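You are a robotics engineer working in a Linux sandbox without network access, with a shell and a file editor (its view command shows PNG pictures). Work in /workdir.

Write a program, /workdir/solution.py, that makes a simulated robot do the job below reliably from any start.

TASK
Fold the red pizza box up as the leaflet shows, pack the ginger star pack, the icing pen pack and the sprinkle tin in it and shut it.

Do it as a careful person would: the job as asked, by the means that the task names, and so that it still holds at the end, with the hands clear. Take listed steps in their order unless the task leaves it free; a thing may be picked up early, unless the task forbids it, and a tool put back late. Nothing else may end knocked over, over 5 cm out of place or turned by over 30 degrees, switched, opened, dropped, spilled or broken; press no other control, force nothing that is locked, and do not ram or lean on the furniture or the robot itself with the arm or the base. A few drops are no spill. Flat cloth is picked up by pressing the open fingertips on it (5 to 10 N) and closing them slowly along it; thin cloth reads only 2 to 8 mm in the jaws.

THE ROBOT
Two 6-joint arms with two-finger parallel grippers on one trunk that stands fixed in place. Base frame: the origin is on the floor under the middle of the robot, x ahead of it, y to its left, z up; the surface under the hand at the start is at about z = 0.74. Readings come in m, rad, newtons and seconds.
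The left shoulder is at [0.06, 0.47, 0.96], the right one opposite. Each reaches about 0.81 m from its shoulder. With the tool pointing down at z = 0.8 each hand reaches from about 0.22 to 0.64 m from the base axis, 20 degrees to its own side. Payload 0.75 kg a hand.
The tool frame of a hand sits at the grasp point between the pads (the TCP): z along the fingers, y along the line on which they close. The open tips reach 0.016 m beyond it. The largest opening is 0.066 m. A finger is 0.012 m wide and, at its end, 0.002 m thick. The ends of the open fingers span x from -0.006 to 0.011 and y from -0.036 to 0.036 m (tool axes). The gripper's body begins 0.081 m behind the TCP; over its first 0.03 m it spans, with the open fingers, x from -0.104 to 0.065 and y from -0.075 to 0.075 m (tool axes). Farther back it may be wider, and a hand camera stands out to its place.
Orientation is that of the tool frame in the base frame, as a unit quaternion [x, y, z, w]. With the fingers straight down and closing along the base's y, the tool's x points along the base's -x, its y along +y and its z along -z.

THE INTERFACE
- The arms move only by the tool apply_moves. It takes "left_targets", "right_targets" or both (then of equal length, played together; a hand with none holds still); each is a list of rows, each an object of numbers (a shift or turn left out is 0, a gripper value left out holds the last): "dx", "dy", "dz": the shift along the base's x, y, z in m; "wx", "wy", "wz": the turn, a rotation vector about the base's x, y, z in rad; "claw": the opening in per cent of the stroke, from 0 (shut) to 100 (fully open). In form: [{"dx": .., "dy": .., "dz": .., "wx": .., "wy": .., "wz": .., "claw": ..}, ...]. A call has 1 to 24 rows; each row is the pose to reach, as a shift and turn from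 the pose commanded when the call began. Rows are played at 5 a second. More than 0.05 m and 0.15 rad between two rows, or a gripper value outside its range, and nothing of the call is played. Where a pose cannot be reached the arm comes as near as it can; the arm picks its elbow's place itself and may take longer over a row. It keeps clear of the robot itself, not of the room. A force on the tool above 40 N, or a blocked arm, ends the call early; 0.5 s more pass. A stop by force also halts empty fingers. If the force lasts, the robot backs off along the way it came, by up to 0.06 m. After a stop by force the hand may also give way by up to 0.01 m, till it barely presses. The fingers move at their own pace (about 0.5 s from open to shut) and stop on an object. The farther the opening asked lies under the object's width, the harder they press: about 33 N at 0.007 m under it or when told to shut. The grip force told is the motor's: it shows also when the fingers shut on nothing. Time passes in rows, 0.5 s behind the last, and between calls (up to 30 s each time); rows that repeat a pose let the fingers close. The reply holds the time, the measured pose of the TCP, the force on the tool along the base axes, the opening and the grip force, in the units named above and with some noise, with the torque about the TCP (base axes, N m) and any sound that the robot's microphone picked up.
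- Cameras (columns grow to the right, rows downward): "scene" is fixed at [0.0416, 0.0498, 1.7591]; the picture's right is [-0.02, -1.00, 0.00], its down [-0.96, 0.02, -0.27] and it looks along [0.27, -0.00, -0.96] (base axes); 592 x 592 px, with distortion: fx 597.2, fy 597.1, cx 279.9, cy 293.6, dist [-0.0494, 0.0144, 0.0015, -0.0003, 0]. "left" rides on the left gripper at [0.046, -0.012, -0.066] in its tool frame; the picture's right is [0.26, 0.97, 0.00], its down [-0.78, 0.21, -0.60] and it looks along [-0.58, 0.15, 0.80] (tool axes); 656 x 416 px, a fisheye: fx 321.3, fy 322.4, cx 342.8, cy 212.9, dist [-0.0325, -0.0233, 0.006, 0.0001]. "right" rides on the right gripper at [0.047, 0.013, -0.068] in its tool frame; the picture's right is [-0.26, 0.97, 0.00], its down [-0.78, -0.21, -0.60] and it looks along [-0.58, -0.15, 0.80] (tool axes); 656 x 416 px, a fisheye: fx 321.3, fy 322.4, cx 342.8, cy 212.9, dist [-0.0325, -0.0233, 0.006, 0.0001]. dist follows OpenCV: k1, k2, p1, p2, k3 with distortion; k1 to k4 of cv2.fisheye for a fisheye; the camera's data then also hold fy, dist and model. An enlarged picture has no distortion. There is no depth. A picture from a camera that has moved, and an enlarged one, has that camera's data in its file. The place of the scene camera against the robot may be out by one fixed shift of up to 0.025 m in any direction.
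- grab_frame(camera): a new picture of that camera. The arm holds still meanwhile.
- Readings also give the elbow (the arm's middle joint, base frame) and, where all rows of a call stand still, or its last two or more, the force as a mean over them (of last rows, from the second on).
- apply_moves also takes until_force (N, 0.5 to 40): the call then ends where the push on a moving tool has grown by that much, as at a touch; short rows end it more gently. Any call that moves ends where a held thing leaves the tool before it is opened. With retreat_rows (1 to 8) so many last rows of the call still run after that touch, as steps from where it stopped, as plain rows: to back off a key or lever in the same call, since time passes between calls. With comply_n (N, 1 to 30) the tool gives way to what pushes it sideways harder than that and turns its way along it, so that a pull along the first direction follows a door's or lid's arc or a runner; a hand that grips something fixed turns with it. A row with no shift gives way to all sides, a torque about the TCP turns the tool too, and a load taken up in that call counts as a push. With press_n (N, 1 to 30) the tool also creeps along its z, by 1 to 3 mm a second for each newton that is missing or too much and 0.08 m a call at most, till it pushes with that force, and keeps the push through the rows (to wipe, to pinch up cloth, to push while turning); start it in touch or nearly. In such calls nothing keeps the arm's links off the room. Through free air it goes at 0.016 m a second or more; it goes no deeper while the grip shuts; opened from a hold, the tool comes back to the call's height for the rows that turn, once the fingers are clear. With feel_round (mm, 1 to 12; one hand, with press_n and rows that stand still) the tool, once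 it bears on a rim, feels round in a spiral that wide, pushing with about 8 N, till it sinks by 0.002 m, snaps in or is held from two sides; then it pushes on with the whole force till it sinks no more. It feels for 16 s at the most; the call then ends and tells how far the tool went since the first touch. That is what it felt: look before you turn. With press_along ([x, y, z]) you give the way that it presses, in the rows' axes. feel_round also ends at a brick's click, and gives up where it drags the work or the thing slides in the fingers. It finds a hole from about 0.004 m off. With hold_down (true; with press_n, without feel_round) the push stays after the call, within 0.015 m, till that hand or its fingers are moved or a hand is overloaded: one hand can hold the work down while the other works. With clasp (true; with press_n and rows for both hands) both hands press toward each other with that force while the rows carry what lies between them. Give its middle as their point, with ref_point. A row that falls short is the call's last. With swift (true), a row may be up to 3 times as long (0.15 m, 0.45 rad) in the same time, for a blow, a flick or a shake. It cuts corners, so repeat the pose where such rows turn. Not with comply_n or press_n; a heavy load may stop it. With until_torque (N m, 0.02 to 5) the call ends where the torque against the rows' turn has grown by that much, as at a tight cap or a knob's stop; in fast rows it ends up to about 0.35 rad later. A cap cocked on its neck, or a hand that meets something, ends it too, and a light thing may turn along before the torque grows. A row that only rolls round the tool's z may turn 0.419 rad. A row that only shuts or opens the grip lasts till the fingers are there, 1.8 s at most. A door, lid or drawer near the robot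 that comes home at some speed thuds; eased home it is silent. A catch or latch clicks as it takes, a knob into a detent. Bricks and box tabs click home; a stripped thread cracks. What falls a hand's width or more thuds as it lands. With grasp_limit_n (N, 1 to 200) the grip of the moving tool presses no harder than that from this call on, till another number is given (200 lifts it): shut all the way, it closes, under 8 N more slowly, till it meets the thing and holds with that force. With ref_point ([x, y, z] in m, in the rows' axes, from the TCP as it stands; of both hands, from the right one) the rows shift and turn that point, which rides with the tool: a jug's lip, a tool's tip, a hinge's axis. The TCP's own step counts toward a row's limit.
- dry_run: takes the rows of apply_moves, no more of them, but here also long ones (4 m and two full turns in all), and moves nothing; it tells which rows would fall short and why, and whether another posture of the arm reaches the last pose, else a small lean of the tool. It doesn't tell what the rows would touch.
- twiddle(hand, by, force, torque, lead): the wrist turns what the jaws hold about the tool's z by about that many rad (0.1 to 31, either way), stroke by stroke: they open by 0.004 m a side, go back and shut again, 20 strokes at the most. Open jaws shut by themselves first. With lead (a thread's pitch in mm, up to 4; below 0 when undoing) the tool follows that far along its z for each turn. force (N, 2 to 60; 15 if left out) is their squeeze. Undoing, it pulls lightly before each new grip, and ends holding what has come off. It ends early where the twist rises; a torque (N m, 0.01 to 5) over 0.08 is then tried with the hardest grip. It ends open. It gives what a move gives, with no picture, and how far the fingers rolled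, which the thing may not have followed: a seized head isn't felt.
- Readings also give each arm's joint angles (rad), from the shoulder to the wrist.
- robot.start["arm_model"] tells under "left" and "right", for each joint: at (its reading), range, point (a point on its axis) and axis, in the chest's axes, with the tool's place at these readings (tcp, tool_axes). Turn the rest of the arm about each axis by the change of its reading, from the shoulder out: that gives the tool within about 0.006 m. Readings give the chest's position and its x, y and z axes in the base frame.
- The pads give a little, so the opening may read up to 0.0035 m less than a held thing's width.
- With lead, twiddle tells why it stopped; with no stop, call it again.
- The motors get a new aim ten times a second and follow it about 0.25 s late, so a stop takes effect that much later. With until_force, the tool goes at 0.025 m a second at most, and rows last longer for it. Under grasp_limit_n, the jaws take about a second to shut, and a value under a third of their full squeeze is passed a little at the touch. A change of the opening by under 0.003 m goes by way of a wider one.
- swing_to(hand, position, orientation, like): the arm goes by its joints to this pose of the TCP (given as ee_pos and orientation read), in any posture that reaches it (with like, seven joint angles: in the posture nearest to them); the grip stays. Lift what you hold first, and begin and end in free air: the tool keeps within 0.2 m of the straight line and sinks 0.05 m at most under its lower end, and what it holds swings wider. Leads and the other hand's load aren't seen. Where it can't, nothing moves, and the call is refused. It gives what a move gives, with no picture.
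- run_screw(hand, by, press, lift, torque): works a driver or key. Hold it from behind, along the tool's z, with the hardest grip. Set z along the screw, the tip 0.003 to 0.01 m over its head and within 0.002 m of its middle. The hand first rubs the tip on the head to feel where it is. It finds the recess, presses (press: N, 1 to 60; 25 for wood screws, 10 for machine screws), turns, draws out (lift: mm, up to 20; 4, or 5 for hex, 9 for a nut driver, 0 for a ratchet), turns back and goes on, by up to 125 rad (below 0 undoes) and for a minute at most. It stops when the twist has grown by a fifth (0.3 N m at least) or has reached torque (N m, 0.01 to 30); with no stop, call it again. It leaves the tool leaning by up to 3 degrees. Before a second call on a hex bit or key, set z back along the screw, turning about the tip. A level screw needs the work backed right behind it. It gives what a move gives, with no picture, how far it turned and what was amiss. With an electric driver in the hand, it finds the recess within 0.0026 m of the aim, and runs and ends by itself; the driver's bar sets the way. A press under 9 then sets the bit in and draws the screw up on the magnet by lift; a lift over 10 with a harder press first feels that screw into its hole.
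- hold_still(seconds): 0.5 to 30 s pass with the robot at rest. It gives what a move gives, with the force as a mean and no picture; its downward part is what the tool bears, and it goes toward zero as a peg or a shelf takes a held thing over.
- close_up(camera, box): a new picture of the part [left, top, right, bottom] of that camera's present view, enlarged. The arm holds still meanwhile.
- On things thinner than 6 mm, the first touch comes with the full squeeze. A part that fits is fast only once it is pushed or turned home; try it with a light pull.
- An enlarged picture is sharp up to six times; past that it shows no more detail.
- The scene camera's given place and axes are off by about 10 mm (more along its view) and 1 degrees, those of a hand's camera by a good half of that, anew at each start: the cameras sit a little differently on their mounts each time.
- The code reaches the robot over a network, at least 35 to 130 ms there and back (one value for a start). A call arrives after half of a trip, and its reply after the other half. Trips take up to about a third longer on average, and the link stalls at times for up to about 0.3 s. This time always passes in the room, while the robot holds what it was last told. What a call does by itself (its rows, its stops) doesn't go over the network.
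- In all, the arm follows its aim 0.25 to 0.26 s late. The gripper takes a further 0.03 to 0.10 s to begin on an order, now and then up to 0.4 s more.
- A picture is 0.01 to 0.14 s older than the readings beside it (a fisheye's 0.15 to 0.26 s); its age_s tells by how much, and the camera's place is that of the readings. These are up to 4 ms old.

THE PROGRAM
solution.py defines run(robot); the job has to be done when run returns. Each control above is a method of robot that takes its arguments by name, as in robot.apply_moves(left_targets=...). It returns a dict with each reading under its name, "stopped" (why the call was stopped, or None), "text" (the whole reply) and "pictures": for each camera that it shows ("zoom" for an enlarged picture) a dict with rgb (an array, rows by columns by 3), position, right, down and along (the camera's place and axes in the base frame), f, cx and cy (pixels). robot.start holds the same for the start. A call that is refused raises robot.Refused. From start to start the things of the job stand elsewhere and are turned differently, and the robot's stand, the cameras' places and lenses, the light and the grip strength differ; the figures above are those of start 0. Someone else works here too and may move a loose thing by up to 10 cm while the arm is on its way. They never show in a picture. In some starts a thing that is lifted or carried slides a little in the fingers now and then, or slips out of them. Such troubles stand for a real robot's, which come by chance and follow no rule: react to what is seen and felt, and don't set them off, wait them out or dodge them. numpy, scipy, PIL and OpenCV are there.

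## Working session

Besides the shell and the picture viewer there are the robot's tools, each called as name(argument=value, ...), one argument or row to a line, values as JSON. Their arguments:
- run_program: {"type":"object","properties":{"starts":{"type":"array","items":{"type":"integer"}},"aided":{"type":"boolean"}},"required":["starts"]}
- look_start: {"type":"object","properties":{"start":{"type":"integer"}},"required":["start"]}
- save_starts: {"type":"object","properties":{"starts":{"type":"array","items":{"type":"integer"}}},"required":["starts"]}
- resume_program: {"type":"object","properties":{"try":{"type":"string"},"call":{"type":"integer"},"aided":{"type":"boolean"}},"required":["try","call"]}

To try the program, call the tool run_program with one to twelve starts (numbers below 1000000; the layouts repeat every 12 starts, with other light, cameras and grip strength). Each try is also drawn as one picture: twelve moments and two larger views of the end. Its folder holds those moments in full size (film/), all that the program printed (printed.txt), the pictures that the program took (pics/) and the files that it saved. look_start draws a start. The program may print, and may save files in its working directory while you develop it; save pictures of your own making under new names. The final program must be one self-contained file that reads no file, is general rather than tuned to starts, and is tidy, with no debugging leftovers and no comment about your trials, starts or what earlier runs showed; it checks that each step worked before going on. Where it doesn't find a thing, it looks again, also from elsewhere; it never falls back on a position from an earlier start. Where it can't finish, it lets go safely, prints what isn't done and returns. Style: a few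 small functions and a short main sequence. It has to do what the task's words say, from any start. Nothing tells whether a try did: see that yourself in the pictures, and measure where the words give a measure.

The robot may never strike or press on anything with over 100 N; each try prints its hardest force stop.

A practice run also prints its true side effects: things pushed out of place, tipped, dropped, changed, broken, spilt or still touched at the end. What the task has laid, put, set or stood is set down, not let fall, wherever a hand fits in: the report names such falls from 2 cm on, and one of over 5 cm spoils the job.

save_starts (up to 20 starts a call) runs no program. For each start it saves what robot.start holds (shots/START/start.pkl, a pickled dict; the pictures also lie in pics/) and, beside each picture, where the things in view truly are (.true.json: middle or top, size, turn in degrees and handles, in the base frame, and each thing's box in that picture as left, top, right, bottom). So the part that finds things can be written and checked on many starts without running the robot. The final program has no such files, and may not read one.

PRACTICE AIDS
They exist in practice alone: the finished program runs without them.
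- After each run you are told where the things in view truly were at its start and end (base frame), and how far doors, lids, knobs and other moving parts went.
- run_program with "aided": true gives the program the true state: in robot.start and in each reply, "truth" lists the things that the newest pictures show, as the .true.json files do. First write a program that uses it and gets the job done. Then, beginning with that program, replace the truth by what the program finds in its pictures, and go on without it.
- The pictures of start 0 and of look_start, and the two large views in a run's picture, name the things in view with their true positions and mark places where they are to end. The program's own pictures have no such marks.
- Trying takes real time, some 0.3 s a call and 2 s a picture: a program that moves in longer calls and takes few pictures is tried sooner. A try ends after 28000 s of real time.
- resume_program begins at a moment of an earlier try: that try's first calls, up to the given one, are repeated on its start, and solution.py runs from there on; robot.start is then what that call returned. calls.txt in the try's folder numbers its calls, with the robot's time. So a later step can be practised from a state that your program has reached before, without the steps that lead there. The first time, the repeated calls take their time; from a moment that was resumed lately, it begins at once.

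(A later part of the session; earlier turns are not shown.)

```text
truly, at the start (base frame, m): red pizza box middle [0.462, -0.006, 0.741], turned 158.0 degrees; ginger star pack middle [0.604, 0.327, 0.753], turned 57.0 degrees; red pizza box inside top [0.461, -0.007, 0.743], turned 158.0 degrees; icing pen pack middle [0.462, 0.302, 0.75], turned 149.0 degrees; sprinkle tin middle [0.34, 0.28, 0.753], turned 26.0 degrees; red pizza box right side middle [0.361, 0.034, 0.741], turned to -0.0 degrees (shut 90.0, open 0.0); red pizza box right back ear middle [0.32, -0.071, 0.741], turned to 0.0 degrees (shut 90.0, open 0.0); red pizza box right front ear middle [0.402, 0.139, 0.741], turned to -0.0 degrees (shut 90.0, open 0.0); red pizza box back wall middle [0.42, -0.111, 0.741], turned to -0.0 degrees (shut 90.0, open 0.0); red pizza box right lid wing middle [0.288, -0.179, 0.741], turned to 0.0 degrees (shut 90.0, open 0.0); red pizza box front wall middle [0.503, 0.1, 0.741], turned to -0.0 degrees (shut 90.0, open 0.0); red pizza box lid middle [0.38, -0.211, 0.741], turned to 0.0 degrees (shut 90.0, open 0.0); red pizza box wall top middle [0.514, 0.128, 0.741], turned to -0.0 degrees (shut 90.0, open 0.0); red pizza box inner wall middle [0.525, 0.155, 0.741], turned to -0.0 degrees (shut 90.0, open 0.0); red pizza box left side middle [0.562, -0.045, 0.741], turned to -0.0 degrees (shut 90.0, open 0.0); red pizza box left back ear middle [0.521, -0.15, 0.741], turned to 0.0 degrees (shut 90.0, open 0.0)
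truly, at the end (base frame, m): red pizza box middle [0.398, 0.075, 0.741], turned -179.0 degrees; red pizza box inside top [0.398, 0.074, 0.743], turned -179.0 degrees; red pizza box wall top middle [0.396, 0.159, 0.794], turned to 91.5 degrees (shut 90.0, open 0.0); red pizza box front wall middle [0.396, 0.162, 0.768], turned to 89.5 degrees (shut 90.0, open 0.0); red pizza box lid flap middle [0.396, 0.151, 0.777], turned to 88.6 degrees (shut 90.0, open 0.0); red pizza box right lid wing middle [0.323, 0.071, 0.776], turned to 95.8 degrees (shut 90.0, open 0.0); red pizza box right side middle [0.316, 0.074, 0.768], turned to 89.9 degrees (shut 90.0, open 0.0); red pizza box lid middle [0.398, 0.068, 0.797], turned to 90.9 degrees (shut 90.0, open 0.0); red pizza box left side middle [0.479, 0.077, 0.768], turned to 89.9 degrees (shut 90.0, open 0.0)
truly, parts that move: red pizza box right side turns from 90 (shut) to 0 (open) degrees: -0 at the start, -0 to 152.6 on the way, 89.9 at the end; red pizza box right back ear turns from 90 (shut) to 0 (open) degrees: 0 at the start, -45.7 to 165.2 on the way, 91.1 at the end; red pizza box right front ear turns from 90 (shut) to 0 (open) degrees: -0 at the start, -45.3 to 166.2 on the way, 89.6 at the end; red pizza box back wall turns from 90 (shut) to 0 (open) degrees: -0 at the start, -0.6 to 90.5 on the way, 87.6 at the end; red pizza box right lid wing turns from 90 (shut) to 0 (open) degrees: 0 at the start, 0 to 160.9 on the way, 95.8 at the end; red pizza box front wall turns from 90 (shut) to 0 (open) degrees: -0 at the start, -0.1 to 90.5 on the way, 89.5 at the end; red pizza box lid turns from 90 (shut) to 0 (open) degrees: 0 at the start, -1.1 to 90.9 on the way, 90.9 at the end; red pizza box wall top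 turns from 90 (shut) to 0 (open) degrees: -0 at the start, -0.2 to 91.5 on the way, 91.5 at the end
The box is folded, packed and shut.

start 127: the program ran to its end; ended at 2490 s after 1111 calls; force stops 0; side effects: none; picture: runs/059_start127/film.png
truly, at the start (base frame, m): red pizza box middle [0.446, -0.072, 0.741], turned 169.0 degrees; ginger star pack middle [0.693, 0.25, 0.753], turned 75.0 degrees; red pizza box inside top [0.446, -0.073, 0.743], turned 169.0 degrees; icing pen pack middle [0.541, 0.273, 0.75], turned -53.0 degrees; sprinkle tin middle [0.38, 0.269, 0.753], turned -17.0 degrees; red pizza box right side middle [0.34, -0.051, 0.741], turned to -0.0 degrees (shut 90.0, open 0.0); red pizza box inner wall middle [0.479, 0.098, 0.741], turned to -0.0 degrees (shut 90.0, open 0.0); red pizza box right front ear middle [0.361, 0.059, 0.741], turned to -0.0 degrees (shut 90.0, open 0.0); red pizza box wall top middle [0.473, 0.069, 0.741], turned to -0.0 degrees (shut 90.0, open 0.0); red pizza box right back ear middle [0.319, -0.162, 0.741], turned to 0.0 degrees (shut 90.0, open 0.0); red pizza box front wall middle [0.467, 0.039, 0.741], turned to -0.0 degrees (shut 90.0, open 0.0); red pizza box back wall middle [0.424, -0.183, 0.741], turned to -0.0 degrees (shut 90.0, open 0.0); red pizza box right lid wing middle [0.307, -0.274, 0.741], turned to 0.0 degrees (shut 90.0, open 0.0); red pizza box left front ear middle [0.573, 0.018, 0.741], turned to -0.0 degrees (shut 90.0, open 0.0); red pizza box left side middle [0.552, -0.092, 0.741], turned to -0.0 degrees (shut 90.0, open 0.0); red pizza box lid middle [0.404, -0.289, 0.741], turned to 0.0 degrees (shut 90.0, open 0.0)
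truly, at the end (base frame, m): red pizza box middle [0.403, 0.074, 0.741], turned -180.0 degrees; red pizza box inside top [0.403, 0.073, 0.743], turned -180.0 degrees; red pizza box wall top middle [0.402, 0.158, 0.794], turned to 91.1 degrees (shut 90.0, open 0.0); red pizza box front wall middle [0.402, 0.161, 0.768], turned to 89.5 degrees (shut 90.0, open 0.0); red pizza box inner wall middle [0.402, 0.154, 0.768], turned to 88.1 degrees (shut 90.0, open 0.0); red pizza box lid flap middle [0.402, 0.15, 0.772], turned to 87.4 degrees (shut 90.0, open 0.0); red pizza box right side middle [0.321, 0.074, 0.768], turned to 90.1 degrees (shut 90.0, open 0.0); red pizza box right lid wing middle [0.327, 0.07, 0.774], turned to 93.1 degrees (shut 90.0, open 0.0); red pizza box lid middle [0.403, 0.068, 0.794], turned to 92.3 degrees (shut 90.0, open 0.0); red pizza box left side middle [0.484, 0.075, 0.768], turned to 89.9 degrees (shut 90.0, open 0.0)
truly, parts that move: red pizza box right side turns from 90 (shut) to 0 (open) degrees: -0 at the start, -0 to 154.9 on the way, 90.1 at the end; red pizza box inner wall turns from 90 (shut) to 0 (open) degrees: -0 at the start, -0.1 to 99.3 on the way, 88.1 at the end; red pizza box right front ear turns from 90 (shut) to 0 (open) degrees: -0 at the start, -53.6 to 164.9 on the way, 89.6 at the end; red pizza box wall top turns from 90 (shut) to 0 (open) degrees: -0 at the start, -0.2 to 96.3 on the way, 91.1 at the end; red pizza box right back ear turns from 90 (shut) to 0 (open) degrees: 0 at the start, -53.9 to 163.6 on the way, 91.3 at the end; red pizza box front wall turns from 90 (shut) to 0 (open) degrees: -0 at the start, -0.1 to 90.5 on the way, 89.5 at the end; red pizza box back wall turns from 90 (shut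) to 0 (open) degrees: -0 at the start, -0.5 to 90.5 on the way, 87.8 at the end; red pizza box right lid wing turns from 90 (shut) to 0 (open) degrees: 0 at the start, 0 to 156.4 on the way, 93.1 at the end
The box is folded, packed and shut.

start 128: the program ran to its end; ended at 2895 s after 1401 calls; force stops 1, the hardest at 50 N; side effects: none; picture: runs/059_start128/film.png
truly, at the start (base frame, m): red pizza box middle [0.422, -0.311, 0.741], turned 130.0 degrees; ginger star pack middle [0.634, -0.083, 0.753], turned 172.0 degrees; red pizza box inside top [0.421, -0.312, 0.743], turned 130.0 degrees; icing pen pack middle [0.435, -0.067, 0.75], turned 125.0 degrees; sprinkle tin middle [0.508, -0.017, 0.753], turned 161.0 degrees; red pizza box right side middle [0.353, -0.228, 0.741], turned to -0.0 degrees (shut 90.0, open 0.0); red pizza box right back ear middle [0.267, -0.3, 0.741], turned to 0.0 degrees (shut 90.0, open 0.0); red pizza box right front ear middle [0.44, -0.156, 0.741], turned to -0.0 degrees (shut 90.0, open 0.0); red pizza box back wall middle [0.335, -0.383, 0.741], turned to -0.0 degrees (shut 90.0, open 0.0); red pizza box front wall middle [0.509, -0.238, 0.741], turned to -0.0 degrees (shut 90.0, open 0.0); red pizza box wall top middle [0.532, -0.219, 0.741], turned to -0.0 degrees (shut 90.0, open 0.0); red pizza box right lid wing middle [0.187, -0.379, 0.741], turned to 0.0 degrees (shut 90.0, open 0.0); red pizza box left side middle [0.491, -0.394, 0.741], turned to -0.0 degrees (shut 90.0, open 0.0); red pizza box inner wall middle [0.555, -0.201, 0.741], turned to -0.0 degrees (shut 90.0, open 0.0); red pizza box lid middle [0.252, -0.452, 0.741], turned to 0.0 degrees (shut 90.0, open 0.0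); red pizza box left back ear middle [0.405, -0.466, 0.741], turned to 0.0 degrees (shut 90.0, open 0.0)
truly, at the end (base frame, m): red pizza box middle [0.462, -0.007, 0.741], turned -180.0 degrees; leaflet middle [0.538, -0.531, 0.873], turned -138.0 degrees; red pizza box right back ear middle [0.41, -0.09, 0.768], turned to 90.0 degrees (shut 90.0, open 0.0); red pizza box wall top middle [0.462, 0.077, 0.794], turned to 90.6 degrees (shut 90.0, open 0.0); red pizza box back wall middle [0.462, -0.094, 0.768], turned to 87.5 degrees (shut 90.0, open 0.0); red pizza box front wall middle [0.462, 0.08, 0.768], turned to 89.5 degrees (shut 90.0, open 0.0); red pizza box lid flap middle [0.462, 0.069, 0.779], turned to 89.1 degrees (shut 90.0, open 0.0); red pizza box inner wall middle [0.462, 0.073, 0.768], turned to 88.6 degrees (shut 90.0, open 0.0); red pizza box left back ear middle [0.515, -0.09, 0.768], turned to 90.0 degrees (shut 90.0, open 0.0)
truly, parts that move: red pizza box right side turns from 90 (shut) to 0 (open) degrees: -0 at the start, -0 to 152.2 on the way, 90.1 at the end; red pizza box right back ear turns from 90 (shut) to 0 (open) degrees: 0 at the start, -44.1 to 164.3 on the way, 90 at the end; red pizza box right front ear turns from 90 (shut) to 0 (open) degrees: -0 at the start, -43.8 to 164.2 on the way, 89.6 at the end; red pizza box back wall turns from 90 (shut) to 0 (open) degrees: -0 at the start, -0.6 to 90.5 on the way, 87.5 at the end; red pizza box front wall turns from 90 (shut) to 0 (open) degrees: -0 at the start, -0.1 to 90.5 on the way, 89.5 at the end; red pizza box wall top turns from 90 (shut) to 0 (open) degrees: -0 at the start, -0.2 to 96.3 on the way, 90.6 at the end; red pizza box right lid wing turns from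 90 (shut) to 0 (open) degrees: 0 at the start, -1.2 to 156.9 on the way, 93.4 at the end; red pizza box left side turns from 90 (shut) to 0 (open) degrees: -0 at the start, -0 to 149.4 on the way, 89.4 at the end
The box is folded, packed and shut.

start 129: the program ran to its end; ended at 2656 s after 1214 calls; force stops 0; side effects: none; picture: runs/059_start129/film.png
truly, at the start (base frame, m): red pizza box middle [0.419, 0.004, 0.741], turned -177.0 degrees; ginger star pack middle [0.592, 0.305, 0.753], turned -8.0 degrees; red pizza box inside top [0.419, 0.002, 0.743], turned -177.0 degrees; icing pen pack middle [0.437, 0.298, 0.75], turned -64.0 degrees; sprinkle tin middle [0.333, 0.263, 0.753], turned -107.0 degrees; red pizza box right side middle [0.311, -0.002, 0.741], turned to -0.0 degrees (shut 90.0, open 0.0); red pizza box right back ear middle [0.317, -0.115, 0.741], turned to 0.0 degrees (shut 90.0, open 0.0); red pizza box right front ear middle [0.305, 0.11, 0.741], turned to -0.0 degrees (shut 90.0, open 0.0); red pizza box back wall middle [0.425, -0.109, 0.741], turned to -0.0 degrees (shut 90.0, open 0.0); red pizza box front wall middle [0.412, 0.117, 0.741], turned to -0.0 degrees (shut 90.0, open 0.0); red pizza box right lid wing middle [0.334, -0.226, 0.741], turned to 0.0 degrees (shut 90.0, open 0.0); red pizza box wall top middle [0.411, 0.147, 0.741], turned to -0.0 degrees (shut 90.0, open 0.0); red pizza box inner wall middle [0.409, 0.176, 0.741], turned to -0.0 degrees (shut 90.0, open 0.0); red pizza box lid middle [0.431, -0.217, 0.741], turned to 0.0 degrees (shut 90.0, open 0.0); red pizza box left side middle [0.527, 0.01, 0.741], turned to -0.0 degrees (shut 90.0, open 0.0); red pizza box left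 back ear middle [0.533, -0.103, 0.741], turned to 0.0 degrees (shut 90.0, open 0.0)
truly, at the end (base frame, m): red pizza box middle [0.397, 0.07, 0.741], turned -179.0 degrees; ginger star pack middle [0.395, 0.12, 0.756], turned 1.0 degrees; red pizza box inside top [0.397, 0.068, 0.743], turned -179.0 degrees; red pizza box wall top middle [0.395, 0.153, 0.794], turned to 94.2 degrees (shut 90.0, open 0.0); red pizza box lid flap middle [0.396, 0.144, 0.792], turned to 91.5 degrees (shut 90.0, open 0.0); red pizza box front wall middle [0.395, 0.157, 0.768], turned to 89.5 degrees (shut 90.0, open 0.0); red pizza box inner wall middle [0.395, 0.149, 0.768], turned to 85.0 degrees (shut 90.0, open 0.0); red pizza box right lid wing middle [0.321, 0.066, 0.784], turned to 93.3 degrees (shut 90.0, open 0.0); red pizza box lid middle [0.397, 0.062, 0.804], turned to 86.1 degrees (shut 90.0, open 0.0); red pizza box right side middle [0.316, 0.068, 0.768], turned to 90.3 degrees (shut 90.0, open 0.0); red pizza box left side middle [0.478, 0.071, 0.768], turned to 91.2 degrees (shut 90.0, open 0.0); red pizza box right back ear middle [0.347, -0.015, 0.768], turned to 89.5 degrees (shut 90.0, open 0.0)
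truly, parts that move: red pizza box right side turns from 90 (shut) to 0 (open) degrees: -0 at the start, -0 to 154.2 on the way, 90.3 at the end; red pizza box right back ear turns from 90 (shut) to 0 (open) degrees: 0 at the start, -51.5 to 163.7 on the way, 89.5 at the end; red pizza box right front ear turns from 90 (shut) to 0 (open) degrees: -0 at the start, -51.1 to 163.9 on the way, 89.6 at the end; red pizza box back wall turns from 90 (shut) to 0 (open) degrees: -0 at the start, -0.8 to 90.5 on the way, 87.1 at the end; red pizza box front wall turns from 90 (shut) to 0 (open) degrees: -0 at the start, -0.1 to 90.5 on the way, 89.5 at the end; red pizza box right lid wing turns from 90 (shut) to 0 (open) degrees: 0 at the start, 0 to 158.2 on the way, 93.3 at the end; red pizza box wall top turns from 90 (shut) to 0 (open) degrees: -0 at the start, -0.2 to 96.7 on the way, 94.2 at the end; red pizza box inner wall turns from 90 (shut) to 0 (open) degrees: -0 at the start, -0.1 to 108.8 on the way, 85 at the end
The box is folded, packed and shut.

start 130: the program ran to its end; ended at 2372 s after 1108 calls; force stops 1, the hardest at 40 N; side effects: none; picture: runs/059_start130/film.png
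truly, at the start (base frame, m): red pizza box middle [0.398, -0.049, 0.741], turned -174.0 degrees; ginger star pack middle [0.539, 0.25, 0.753], turned 175.0 degrees; red pizza box inside top [0.398, -0.05, 0.743], turned -174.0 degrees; icing pen pack middle [0.408, 0.267, 0.75], turned -91.0 degrees; sprinkle tin middle [0.32, 0.227, 0.753], turned 15.0 degrees; red pizza box right side middle [0.291, -0.06, 0.741], turned to -0.0 degrees (shut 90.0, open 0.0); red pizza box front wall middle [0.387, 0.064, 0.741], turned to -0.0 degrees (shut 90.0, open 0.0); red pizza box right front ear middle [0.279, 0.052, 0.741], turned to -0.0 degrees (shut 90.0, open 0.0); red pizza box wall top middle [0.384, 0.094, 0.741], turned to -0.0 degrees (shut 90.0, open 0.0); red pizza box inner wall middle [0.381, 0.123, 0.741], turned to -0.0 degrees (shut 90.0, open 0.0); red pizza box left side middle [0.506, -0.038, 0.741], turned to -0.0 degrees (shut 90.0, open 0.0); red pizza box back wall middle [0.41, -0.161, 0.741], turned to -0.0 degrees (shut 90.0, open 0.0); red pizza box left front ear middle [0.494, 0.074, 0.741], turned to -0.0 degrees (shut 90.0, open 0.0); red pizza box right back ear middle [0.302, -0.172, 0.741], turned to 0.0 degrees (shut 90.0, open 0.0); red pizza box left back ear middle [0.517, -0.15, 0.741], turned to 0.0 degrees (shut 90.0, open 0.0); red pizza box lid middle [0.421, -0.269, 0.741], turned to 0.0 degrees (shut 90.0, open 0.0)
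truly, at the end (base frame, m): red pizza box middle [0.408, 0.071, 0.741], turned -180.0 degrees; red pizza box inside top [0.408, 0.07, 0.743], turned -180.0 degrees; red pizza box wall top middle [0.408, 0.155, 0.795], turned to 90.0 degrees (shut 90.0, open 0.0); red pizza box front wall middle [0.408, 0.158, 0.768], turned to 89.5 degrees (shut 90.0, open 0.0); red pizza box lid flap middle [0.408, 0.147, 0.773], turned to 87.8 degrees (shut 90.0, open 0.0); red pizza box inner wall middle [0.408, 0.151, 0.768], turned to 89.2 degrees (shut 90.0, open 0.0); red pizza box right lid wing middle [0.333, 0.068, 0.774], turned to 96.7 degrees (shut 90.0, open 0.0); red pizza box right side middle [0.326, 0.071, 0.768], turned to 90.2 degrees (shut 90.0, open 0.0); red pizza box lid middle [0.408, 0.064, 0.795], turned to 91.9 degrees (shut 90.0, open 0.0); red pizza box left side middle [0.489, 0.072, 0.768], turned to 90.0 degrees (shut 90.0, open 0.0)
truly, parts that move: red pizza box right side turns from 90 (shut) to 0 (open) degrees: -0 at the start, -0 to 155.6 on the way, 90.2 at the end; red pizza box front wall turns from 90 (shut) to 0 (open) degrees: -0 at the start, -0.3 to 90.5 on the way, 89.5 at the end; red pizza box right front ear turns from 90 (shut) to 0 (open) degrees: -0 at the start, -55.9 to 164.7 on the way, 89.6 at the end; red pizza box wall top turns from 90 (shut) to 0 (open) degrees: -0 at the start, -0.3 to 97.2 on the way, 90 at the end; red pizza box inner wall turns from 90 (shut) to 0 (open) degrees: -0 at the start, -0.2 to 108.4 on the way, 89.2 at the end; red pizza box left side turns from 90 (shut) to 0 (open) degrees: -0 at the start, -0 to 160.2 on the way, 90 at the end; red pizza box back wall turns from 90 (shut) to 0 (open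) degrees: -0 at the start, -0.6 to 90.5 on the way, 87.7 at the end; red pizza box left front ear turns from 90 (shut) to 0 (open) degrees: -0 at the start, -70.1 to 163.5 on the way, 89.6 at the end
The box is folded, packed and shut.

start 131: the program ran to its end; ended at 2434 s after 1151 calls; force stops 0; side effects: none; picture: runs/059_start131/film.png
truly, at the start (base frame, m): red pizza box middle [0.365, -0.057, 0.741], turned -143.0 degrees; ginger star pack middle [0.558, 0.252, 0.753], turned -143.0 degrees; red pizza box inside top [0.366, -0.058, 0.743], turned -143.0 degrees; icing pen pack middle [0.358, 0.274, 0.75], turned -69.0 degrees; sprinkle tin middle [0.265, 0.28, 0.753], turned -70.0 degrees; red pizza box right side middle [0.278, -0.122, 0.741], turned to -0.0 degrees (shut 90.0, open 0.0); red pizza box front wall middle [0.296, 0.033, 0.741], turned to -0.0 degrees (shut 90.0, open 0.0); red pizza box left side middle [0.451, 0.008, 0.741], turned to -0.0 degrees (shut 90.0, open 0.0); red pizza box back wall middle [0.433, -0.147, 0.741], turned to -0.0 degrees (shut 90.0, open 0.0); red pizza box wall top middle [0.278, 0.057, 0.741], turned to -0.0 degrees (shut 90.0, open 0.0); red pizza box right front ear middle [0.211, -0.032, 0.741], turned to -0.0 degrees (shut 90.0, open 0.0); red pizza box left front ear middle [0.383, 0.098, 0.741], turned to -0.0 degrees (shut 90.0, open 0.0); red pizza box right back ear middle [0.346, -0.212, 0.741], turned to 0.0 degrees (shut 90.0, open 0.0); red pizza box inner wall middle [0.261, 0.081, 0.741], turned to -0.0 degrees (shut 90.0, open 0.0); red pizza box left back ear middle [0.519, -0.082, 0.741], turned to 0.0 degrees (shut 90.0, open 0.0); red pizza box lid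 middle [0.498, -0.234, 0.741], turned to 0.0 degrees (shut 90.0, open 0.0)
truly, at the end (base frame, m): red pizza box middle [0.398, 0.068, 0.741], turned -180.0 degrees; red pizza box inside top [0.398, 0.067, 0.743], turned -180.0 degrees; red pizza box wall top middle [0.398, 0.152, 0.795], turned to 89.9 degrees (shut 90.0, open 0.0); red pizza box front wall middle [0.398, 0.155, 0.768], turned to 89.5 degrees (shut 90.0, open 0.0); red pizza box lid flap middle [0.398, 0.144, 0.776], turned to 88.5 degrees (shut 90.0, open 0.0); red pizza box right lid wing middle [0.323, 0.065, 0.776], turned to 93.4 degrees (shut 90.0, open 0.0); red pizza box right side middle [0.317, 0.068, 0.768], turned to 89.6 degrees (shut 90.0, open 0.0); red pizza box lid middle [0.398, 0.061, 0.796], turned to 91.1 degrees (shut 90.0, open 0.0); red pizza box left side middle [0.48, 0.069, 0.768], turned to 90.2 degrees (shut 90.0, open 0.0); red pizza box right back ear middle [0.346, -0.015, 0.768], turned to 90.7 degrees (shut 90.0, open 0.0)
truly, parts that move: red pizza box right side turns from 90 (shut) to 0 (open) degrees: -0 at the start, -0 to 150 on the way, 89.6 at the end; red pizza box front wall turns from 90 (shut) to 0 (open) degrees: -0 at the start, -0.2 to 90.5 on the way, 89.5 at the end; red pizza box left side turns from 90 (shut) to 0 (open) degrees: -0 at the start, -0 to 160.2 on the way, 90.2 at the end; red pizza box back wall turns from 90 (shut) to 0 (open) degrees: -0 at the start, -0.6 to 90.5 on the way, 87.6 at the end; red pizza box wall top turns from 90 (shut) to 0 (open) degrees: -0 at the start, -0.3 to 96 on the way, 89.9 at the end; red pizza box right front ear turns from 90 (shut) to 0 (open) degrees: -0 at the start, -35.1 to 164.7 on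 the way, 89.6 at the end; red pizza box left front ear turns from 90 (shut) to 0 (open) degrees: -0 at the start, -70.2 to 163.9 on the way, 89.6 at the end; red pizza box right back ear turns from 90 (shut) to 0 (open) degrees: 0 at the start, -35.5 to 164.9 on the way, 90.7 at the end
The box is folded, packed and shut.
```

```bash
cd /workdir; ls runs/059_start129/film; ls runs/059_start129/pics | tail -12; tail -45 runs/059_start129/calls.txt | tr '\n' ';' | sed 's/ s apply_moves//g'; echo; cat tmp/drys_v11.txt | cut -c1-260
```

```text
00_0s.png
01_51s.png
02_145s.png
03_229s.png
04_359s.png
05_699s.png
06_867s.png
07_1199s.png
08_1478s.png
09_1816s.png
10_2483s.png
11_2656s.png
981_right.json
981_right.png
982_left.json
982_left.png
986_left.json
986_left.png
990_right.json
990_right.png
991_left.json
991_left.png
996_left.json
996_left.png
1170 2531.6 s grab_frame;1171 2538.1;1172 2538.9;1173 2540.2;1174 2541.4;1175 2547.0;1176 2548.0;1177 2549.7;1178 2555.1;1179 2560.6;1180 2566.0;1181 2568.7;1182 2570.3;1183 2574.3;1184 2576.0;1185 2577.6;1186 2579.2;1187 2580.9;1188 2582.6;1189 2588.0;1190 2590.3;1191 2593.9;1192 2595.8;1193 2601.2;1194 2606.7;1195 2612.1;1196 2617.6;1197 2619.0;1198 2621.2;1199 2622.7;1200 2628.1;1201 2629.9;1202 2630.7;1203 2636.2;1204 2637.0;1205 2637.1 s grab_frame;1206 2637.3 s grab_frame;1207 2639.3;1208 2644.8;1209 2646.3;1210 2647.1;1211 2648.4;1212 2653.8;1213 2654.7;1214 2655.5;
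PHI 0
LAYOUT ['101', '0'] edge 0.28 foot 0.70 (0.46 -0.03 203) (0.62 0.38 156) (0.44 0.38 40) (0.32 0.37 103)
     NEAR 9 The box is folded, packed and shut.
LAYOUT ['102', '0'] edge 0.20 foot 0.67 (0.43 -0.06 206) (0.59 0.29 160) (0.40 0.39 44) (0.26 0.27 140)
     NEAR 9 The box is folded, packed and shut.
LAYOUT ['103', '0'] edge 0.22 foot 0.65 (0.38 -0.00 155) (0.63 0.22 52) (0.43 0.33 79) (0.33 0.34 79)
     NEAR 9 The box is folded, packed and shut.
LAYOUT ['104', '0'] edge 0.27 foot 0.70 (0.51 -0.08 157) (0.62 0.34 132) (0.44 0.32 148) (0.32 0.30 136)
     NEAR 9 The box is folded, packed and shut.
LAYOUT ['105', '0'] edge 0.25 foot 0.74 (0.55 -0.04 148) (0.60 0.24 159) (0.44 0.32 51) (0.38 0.34 36)
     NEAR 9 The box is folded, packed and shut.
LAYOUT ['106', '0'] edge 0.28 foot 0.71 (0.41 -0.04 150) (0.71 0.23 59) (0.42 0.26 10) (0.32 0.33 77)
     NEAR 9 The box is folded, packed and shut.
LAYOUT ['107', '0'] edge 0.25 foot 0.63 (0.46 -0.02 180) (0.61 0.21 75) (0.39 0.24 7) (0.31 0.34 176)
     NEAR 9 The box is folded, packed and shut.
LAYOUT ['108', '0'] edge 0.27 foot 0.70 (0.50 -0.05 149) (0.69 0.28 111) (0.46 0.31 74) (0.33 0.39 34)
     NEAR 9 The box is folded, packed and shut.
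PHI -44
LAYOUT ['101', '-44'] edge 0.28 foot 0.71 (0.40 -0.36 140) (0.82 -0.16 22) (0.62 -0.14 101) (0.57 -0.03 -38)
     pull_in [c -0.5]; NEAR 13 EXC Failed('the hands cannot get there') Stopped, because the hands cannot get there. Not done: packing, shutting the lid.
LAYOUT ['102', '-44'] edge 0.20 foot 0.63 (0.39 -0.26 128) (0.73 -0.05 58) (0.58 -0.08 -24) (0.53 0.12 53)
     set | l [148 256 12] e[0 0 0] w46 G20;pull_in [c -0.5]; NEAR 7 EXC Failed('the hands cannot get there') Stopped, because the hands cannot get there. Not done: packing, shutting the lid.
LAYOUT ['103', '-44'] edge 0.22 foot 0.62 (0.35 -0.24 150) (0.61 -0.13 75) (0.56 -0.04 43) (0.43 0.00 2)
     set | r [-161 -3 12] e[0 0 0] w46 ; [saw 1] [c -0.5] [saw 1] [saw 1] [c 0.3]; [saw 1] [lies 114 211 45 156] [c -0.2]; [saw 1] [lies 194 256 -35 84] [c 0.2]; NEAR 5 The box is folded, packed and shut.
LAYOUT ['104', '-44'] edge 0.27 foot 0.65 (0.38 -0.29 121) (0.79 -0.14 30) (0.67 0.00 -32) (0.53 0.05 22)
     pull_in [c -0.5]; NEAR 7 EXC Failed('the hands cannot get there') Stopped, because the hands cannot get there. Not done: packing, shutting the lid.
LAYOUT ['105', '-44'] edge 0.25 foot 0.64 (0.37 -0.25 136) (0.76 -0.04 53) (0.59 -0.04 56) (0.54 0.07 38)
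     pull_in [c -0.5]; NEAR 7 EXC Failed('the hands cannot get there') Stopped, because the hands cannot get there. Not done: packing, shutting the lid.
LAYOUT ['106', '-44'] edge 0.28 foot 0.64 (0.39 -0.28 135) (0.64 -0.24 70) (0.60 0.05 -17) (0.53 -0.01 80)
     set | r [135 251 12] e[0 0 0] w46 G20; [saw 1] [c -0.5]; [saw 1] [lies -70 43 -16 32] [c -0.3]; [saw 1] [lies 46 161 97 157] [c -0.3];nudge [c -0.5]; NEAR -29 EXC Failed('the hands cannot get there') Stopped, because the hands cannot get there. Not done: 
LAYOUT ['107', '-44'] edge 0.25 foot 0.66 (0.38 -0.30 145) (0.66 -0.12 134) (0.58 0.06 -3) (0.44 -0.01 -25)
     [saw 1] [lies 86 174 33 147] [c 0.1];nudge [c -0.5]; NEAR -12 EXC Failed('the hands cannot get there') Stopped, because the hands cannot get there. Not done: packing, shutting the lid.
LAYOUT ['108', '-44'] edge 0.27 foot 0.63 (0.36 -0.29 130) (0.69 -0.12 117) (0.61 -0.01 52) (0.55 0.08 109)
     [saw 1] [lies 128 213 59 174] [c -0.1]; [saw 1] [lies 129 240 -87 36] [c 0.2]; [saw 1] [lies 92 138 94 140] [c 0];pull_in [c -0.1]; NEAR 11 The box is folded, packed and shut.
PHI 44
LAYOUT ['101', '44'] edge 0.28 foot 0.71 (0.54 0.22 228) (0.36 0.64 110) (0.33 0.44 189) (0.21 0.40 50)
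     press_side side+ [c -0.5];turn_ear ear++ [c 0.4] [c -0.5];turn_ear ear+- [c 0.2]; EXC Failed('the hands cannot get there') Stopped, because the ear stays at 0 degrees. Not done: the ears, the front wall, the lid's wings and flap, pac
LAYOUT ['102', '44'] edge 0.20 foot 0.63 (0.48 0.17 216) (0.28 0.52 146) (0.30 0.37 64) (0.10 0.32 141)
     turn_ear ear++ [c 0.6] [c -0.5]; NEAR 9 EXC Failed('the hands cannot get there') Stopped, because the ear stays at 0 degrees. Not done: the ears, the front wall, the lid's wings and flap, pac
LAYOUT ['103', '44'] edge 0.22 foot 0.62 (0.39 0.19 238) (0.30 0.46 163) (0.21 0.41 131) (0.16 0.28 90)
     turn_ear ear++ [c 0.6] [c -0.5]; NEAR 6 EXC Failed('the hands cannot get there') Stopped, because the ear stays at 0 degrees. Not done: the ears, the front wall, the lid's wings and flap, pac
LAYOUT ['104', '44'] edge 0.27 foot 0.65 (0.52 0.14 209) (0.39 0.56 118) (0.24 0.44 56) (0.19 0.30 110)
     press_side side+ [c -0.5];turn_ear ear++ [c 0.4] [c -0.5]; EXC Failed('the hands cannot get there') Stopped, because the ear stays at 0 degrees. Not done: the ears, the front wall, the lid's wings and flap, pac
LAYOUT ['105', '44'] edge 0.25 foot 0.64 (0.52 0.09 224) (0.33 0.49 141) (0.32 0.32 144) (0.21 0.27 126)
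     press_side side+ [c -0.5];raise_flap side+ [c -0.1];turn_ear ear++ [c 0.5] [c -0.5]; NEAR 5 EXC Failed('the hands cannot get there') Stopped, because the ear stays at 0 degrees. Not done: the ears, the front wall, the lid's wings and flap, pac
LAYOUT ['106', '44'] edge 0.28 foot 0.64 (0.41 0.26 223) (0.38 0.51 158) (0.09 0.48 71) (0.14 0.41 168)
     press_side side+ [c -0.5];turn_ear ear++ [c 0.4] [c -0.5];turn_ear ear+- [c 0.1]; EXC Failed('the hands cannot get there') Stopped, because the ear stays at 0 degrees. Not done: the ears, the front wall, the lid's wings and flap, pac
LAYOUT ['107', '44'] edge 0.25 foot 0.66 (0.49 0.18 233) (0.33 0.47 222) (0.14 0.39 85) (0.21 0.25 63)
     press_side side+ [c -0.5];turn_ear ear++ [c 0.5] [c -0.5]; NEAR 5 EXC Failed('the hands cannot get there') Stopped, because the ear stays at 0 degrees. Not done: the ears, the front wall, the lid's wings and flap, pac
LAYOUT ['108', '44'] edge 0.27 foot 0.63 (0.51 0.13 218) (0.35 0.47 205) (0.24 0.40 140) (0.15 0.34 197)
     press_side side+ [c -0.5];turn_ear ear++ [c 0.4] [c -0.5]; EXC Failed('the hands cannot get there') Stopped, because the ear stays at 0 degrees. Not done: the ears, the front wall, the lid's wings and flap, pac
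PHI -22
LAYOUT ['101', '-22'] edge 0.28 foot 0.71 (0.51 -0.18 162) (0.82 0.16 44) (0.63 0.10 123) (0.54 0.19 -16)
     pull_in [c -0.5]; NEAR 9 EXC Failed('the hands cannot get there') Stopped, because the hands cannot get there. Not done: packing, shutting the lid.
LAYOUT ['102', '-22'] edge 0.20 foot 0.63 (0.46 -0.10 150) (0.70 0.23 80) (0.57 0.15 -2) (0.44 0.31 75)
     [saw 1] [lies 173 245 123 246] [c 0.2]; NEAR 9 The box is folded, packed and shut.
LAYOUT ['103', '-22'] edge 0.22 foot 0.62 (0.41 -0.09 172) (0.62 0.11 97) (0.54 0.17 65) (0.39 0.16 24)
     [saw 1] [lies 156 221 14 135] [c 0.2]; NEAR 7 The box is folded, packed and shut.
LAYOUT ['104', '-22'] edge 0.27 foot 0.65 (0.46 -0.12 143) (0.79 0.17 52) (0.62 0.25 -10) (0.47 0.24 44)
     pull_in [c -0.5]; NEAR 7 EXC Failed('the hands cannot get there') Stopped, because the hands cannot get there. Not done: packing, shutting the lid.
LAYOUT ['105', '-22'] edge 0.25 foot 0.64 (0.44 -0.09 158) (0.72 0.25 75) (0.56 0.19 78) (0.48 0.27 60)
     pull_in [c 0.3]; NEAR 9 The box is folded, packed and shut.
LAYOUT ['106', '-22'] edge 0.28 foot 0.64 (0.47 -0.11 157) (0.68 0.02 92) (0.53 0.27 5) (0.49 0.19 102)
     pull_in [c -0.5]; NEAR 7 EXC Failed('the hands cannot get there') Stopped, because the hands cannot get there. Not done: packing, shutting the lid.
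LAYOUT ['107', '-22'] edge 0.25 foot 0.66 (0.46 -0.13 167) (0.66 0.14 156) (0.52 0.27 19) (0.41 0.16 -3)
     [saw 1] [lies 156 282 50 144] [c 0.3]; NEAR 9 The box is folded, packed and shut.
LAYOUT ['108', '-22'] edge 0.27 foot 0.63 (0.44 -0.14 152) (0.69 0.15 139) (0.57 0.22 74) (0.49 0.28 131)
     [saw 1] [lies 185 305 50 164] [c 0.3];pull_in [c 0.2]; NEAR 9 The box is folded, packed and shut.
PHI 22
LAYOUT ['101', '22'] edge 0.28 foot 0.71 (0.58 0.00 206) (0.57 0.46 88) (0.47 0.29 167) (0.35 0.29 28)
     raise_flap side+ [c -0.5]; EXC Failed('the hands cannot get there') Stopped, because the side stays at 0 degrees. Not done: the sides, the ears, the front wall, the lid's wings a
LAYOUT ['102', '22'] edge 0.20 foot 0.63 (0.51 -0.02 194) (0.45 0.38 124) (0.41 0.23 42) (0.21 0.26 119)
     raise_flap side- [c 0.2]; NEAR 9 The box is folded, packed and shut.
LAYOUT ['103', '22'] edge 0.22 foot 0.62 (0.44 0.03 216) (0.45 0.31 141) (0.35 0.30 109) (0.25 0.20 68)
     raise_flap side+ [c -0.5]; EXC Failed('the hands cannot get there') Stopped, because the side stays at 0 degrees. Not done: the sides, the ears, the front wall, the lid's wings a
LAYOUT ['104', '22'] edge 0.27 foot 0.65 (0.53 -0.06 187) (0.57 0.38 96) (0.39 0.32 34) (0.29 0.21 88)
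     raise_flap side+ [c -0.5]; EXC Failed('the hands cannot get there') Stopped, because the side stays at 0 degrees. Not done: the sides, the ears, the front wall, the lid's wings a
LAYOUT ['105', '22'] edge 0.25 foot 0.64 (0.52 -0.11 202) (0.49 0.33 119) (0.42 0.17 122) (0.30 0.17 104)
     NEAR 9 The box is folded, packed and shut.
LAYOUT ['106', '22'] edge 0.28 foot 0.64 (0.48 0.09 201) (0.54 0.33 136) (0.26 0.41 49) (0.29 0.32 146)
     NEAR 9 The box is folded, packed and shut.
LAYOUT ['107', '22'] edge 0.25 foot 0.66 (0.52 -0.02 211) (0.48 0.31 200) (0.28 0.31 63) (0.29 0.16 41)
     raise_flap side+ [c -0.5];raise_flap side- [c -0.3]; EXC Failed('the hands cannot get there') Stopped, because the side stays at 0 degrees. Not done: the sides, the ears, the front wall, the lid's wings a
LAYOUT ['108', '22'] edge 0.27 foot 0.63 (0.53 -0.07 196) (0.50 0.31 183) (0.37 0.28 118) (0.27 0.26 175)
     raise_flap side+ [c 0.2];raise_flap side- [c 0.3]; NEAR 9 The box is folded, packed and shut.
```

View /workdir/runs/059_start129/film.png

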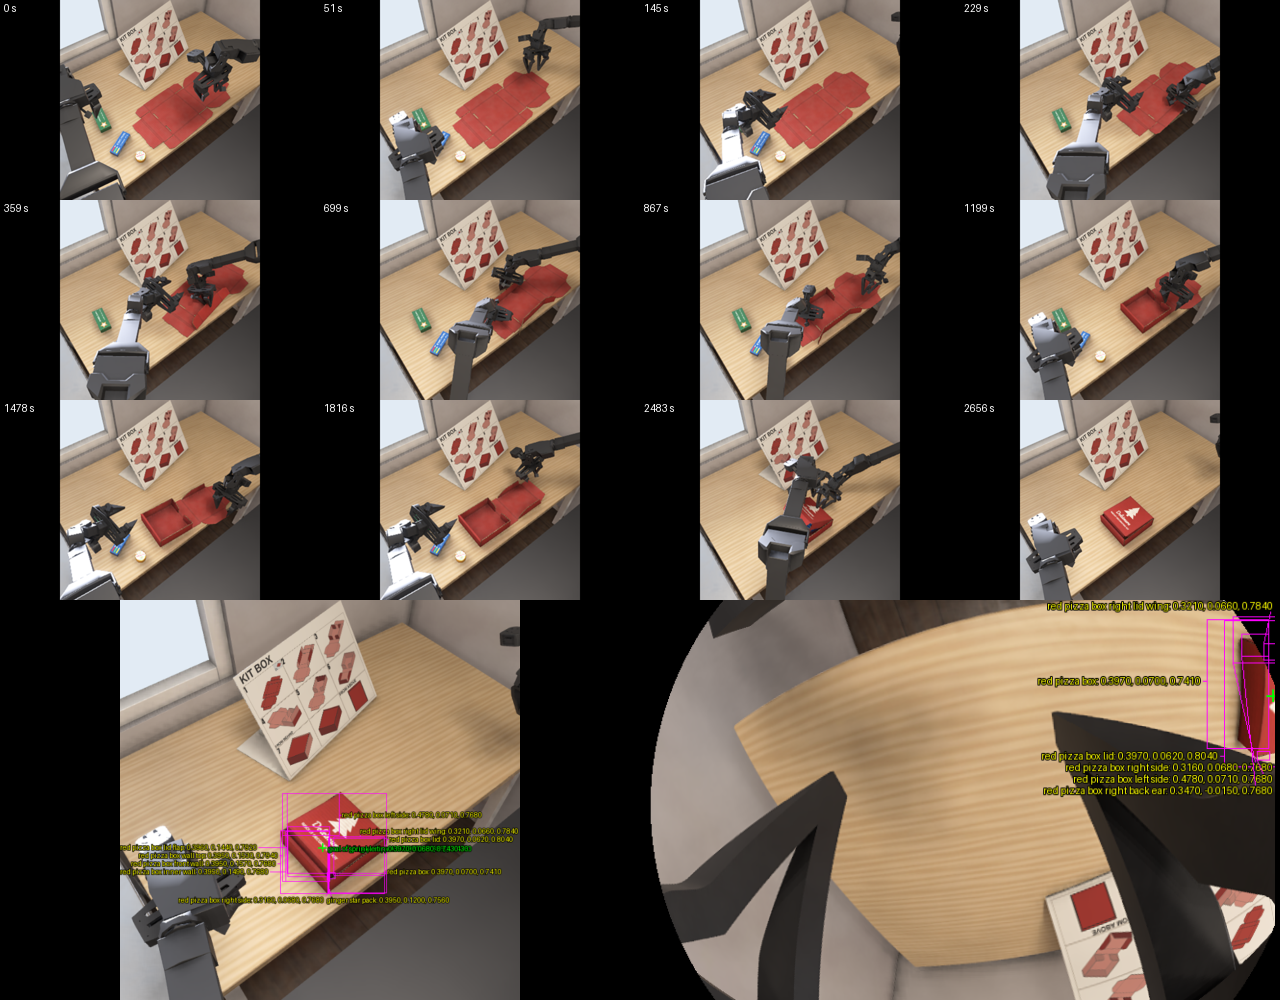

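```bash
cd /workdir; ls runs/059_start129/pics/*.png | sed 's#.*/##' | sort -n | tail -42 | tr '\n' ' '; echo; grep grab_frame runs/059_start129/calls.txt | tail -42 | awk '{printf "%s:%s ",$1,$2}'; cat mont.py | head -20
```

```text
917_left.png 934_right.png 935_left.png 939_left.png 961_right.png 962_left.png 966_left.png 981_right.png 982_left.png 986_left.png 990_right.png 991_left.png 996_left.png 1016_right.png 1017_left.png 1021_left.png 1044_right.png 1045_left.png 1050_left.png 1076_right.png 1077_left.png 1094_right.png 1095_left.png 1099_left.png 1120_right.png 1121_left.png 1128_left.png 1143_right.png 1144_left.png 1148_left.png 1152_right.png 1153_left.png 1157_left.png 1173_right.png 1174_left.png 1181_left.png 1204_right.png 1205_left.png 1241_right.png 1242_left.png 1278_right.png 1279_left.png 
851:1874.7 867:1918.8 868:1919.0 872:1927.0 894:1963.0 895:1963.1 899:1971.3 914:1998.7 915:1998.9 919:2006.9 923:2014.8 924:2015.0 928:2023.2 948:2067.1 949:2067.2 953:2075.2 976:2119.3 977:2119.4 981:2127.5 1007:2181.0 1008:2181.2 1025:2225.9 1026:2226.0 1030:2234.0 1050:2266.9 1051:2267.0 1058:2282.2 1073:2314.8 1074:2314.9 1078:2322.9 1082:2330.8 1083:2330.9 1087:2339.0 1102:2374.0 1103:2374.2 1110:2389.3 1133:2438.5 1134:2438.7 1169:2531.5 1170:2531.6 1205:2637.1 1206:2637.3 import sys
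from PIL import Image
def mont(files,out,cols=3,w=None):
    ims=[Image.open(f).convert('RGB') for f in files]
    if w: ims=[i.resize((w,int(i.height*w/i.width)),Image.LANCZOS) for i in ims]
    W=max(i.width for i in ims);H=max(i.height for i in ims)
    rows=(len(ims)+cols-1)//cols
    M=Image.new('RGB',(W*cols,H*rows))
    for k,i in enumerate(ims): M.paste(i,((k%cols)*W,(k//cols)*H))
    M.save(out)
if __name__=='__main__':
    mont(sys.argv[4:],sys.argv[1],int(sys.argv[2]),int(sys.argv[3]) or None)
```

```bash
cd /workdir/runs/059_start129/pics; python3 /workdir/mont.py /workdir/tmp/m.png 3 560 939_left.png 966_left.png 986_left.png 1021_left.png 1050_left.png 1099_left.png 1128_left.png 1181_left.png 1205_left.png 1242_left.png 1278_right.png 1279_left.png
```

```text
(no output)
```

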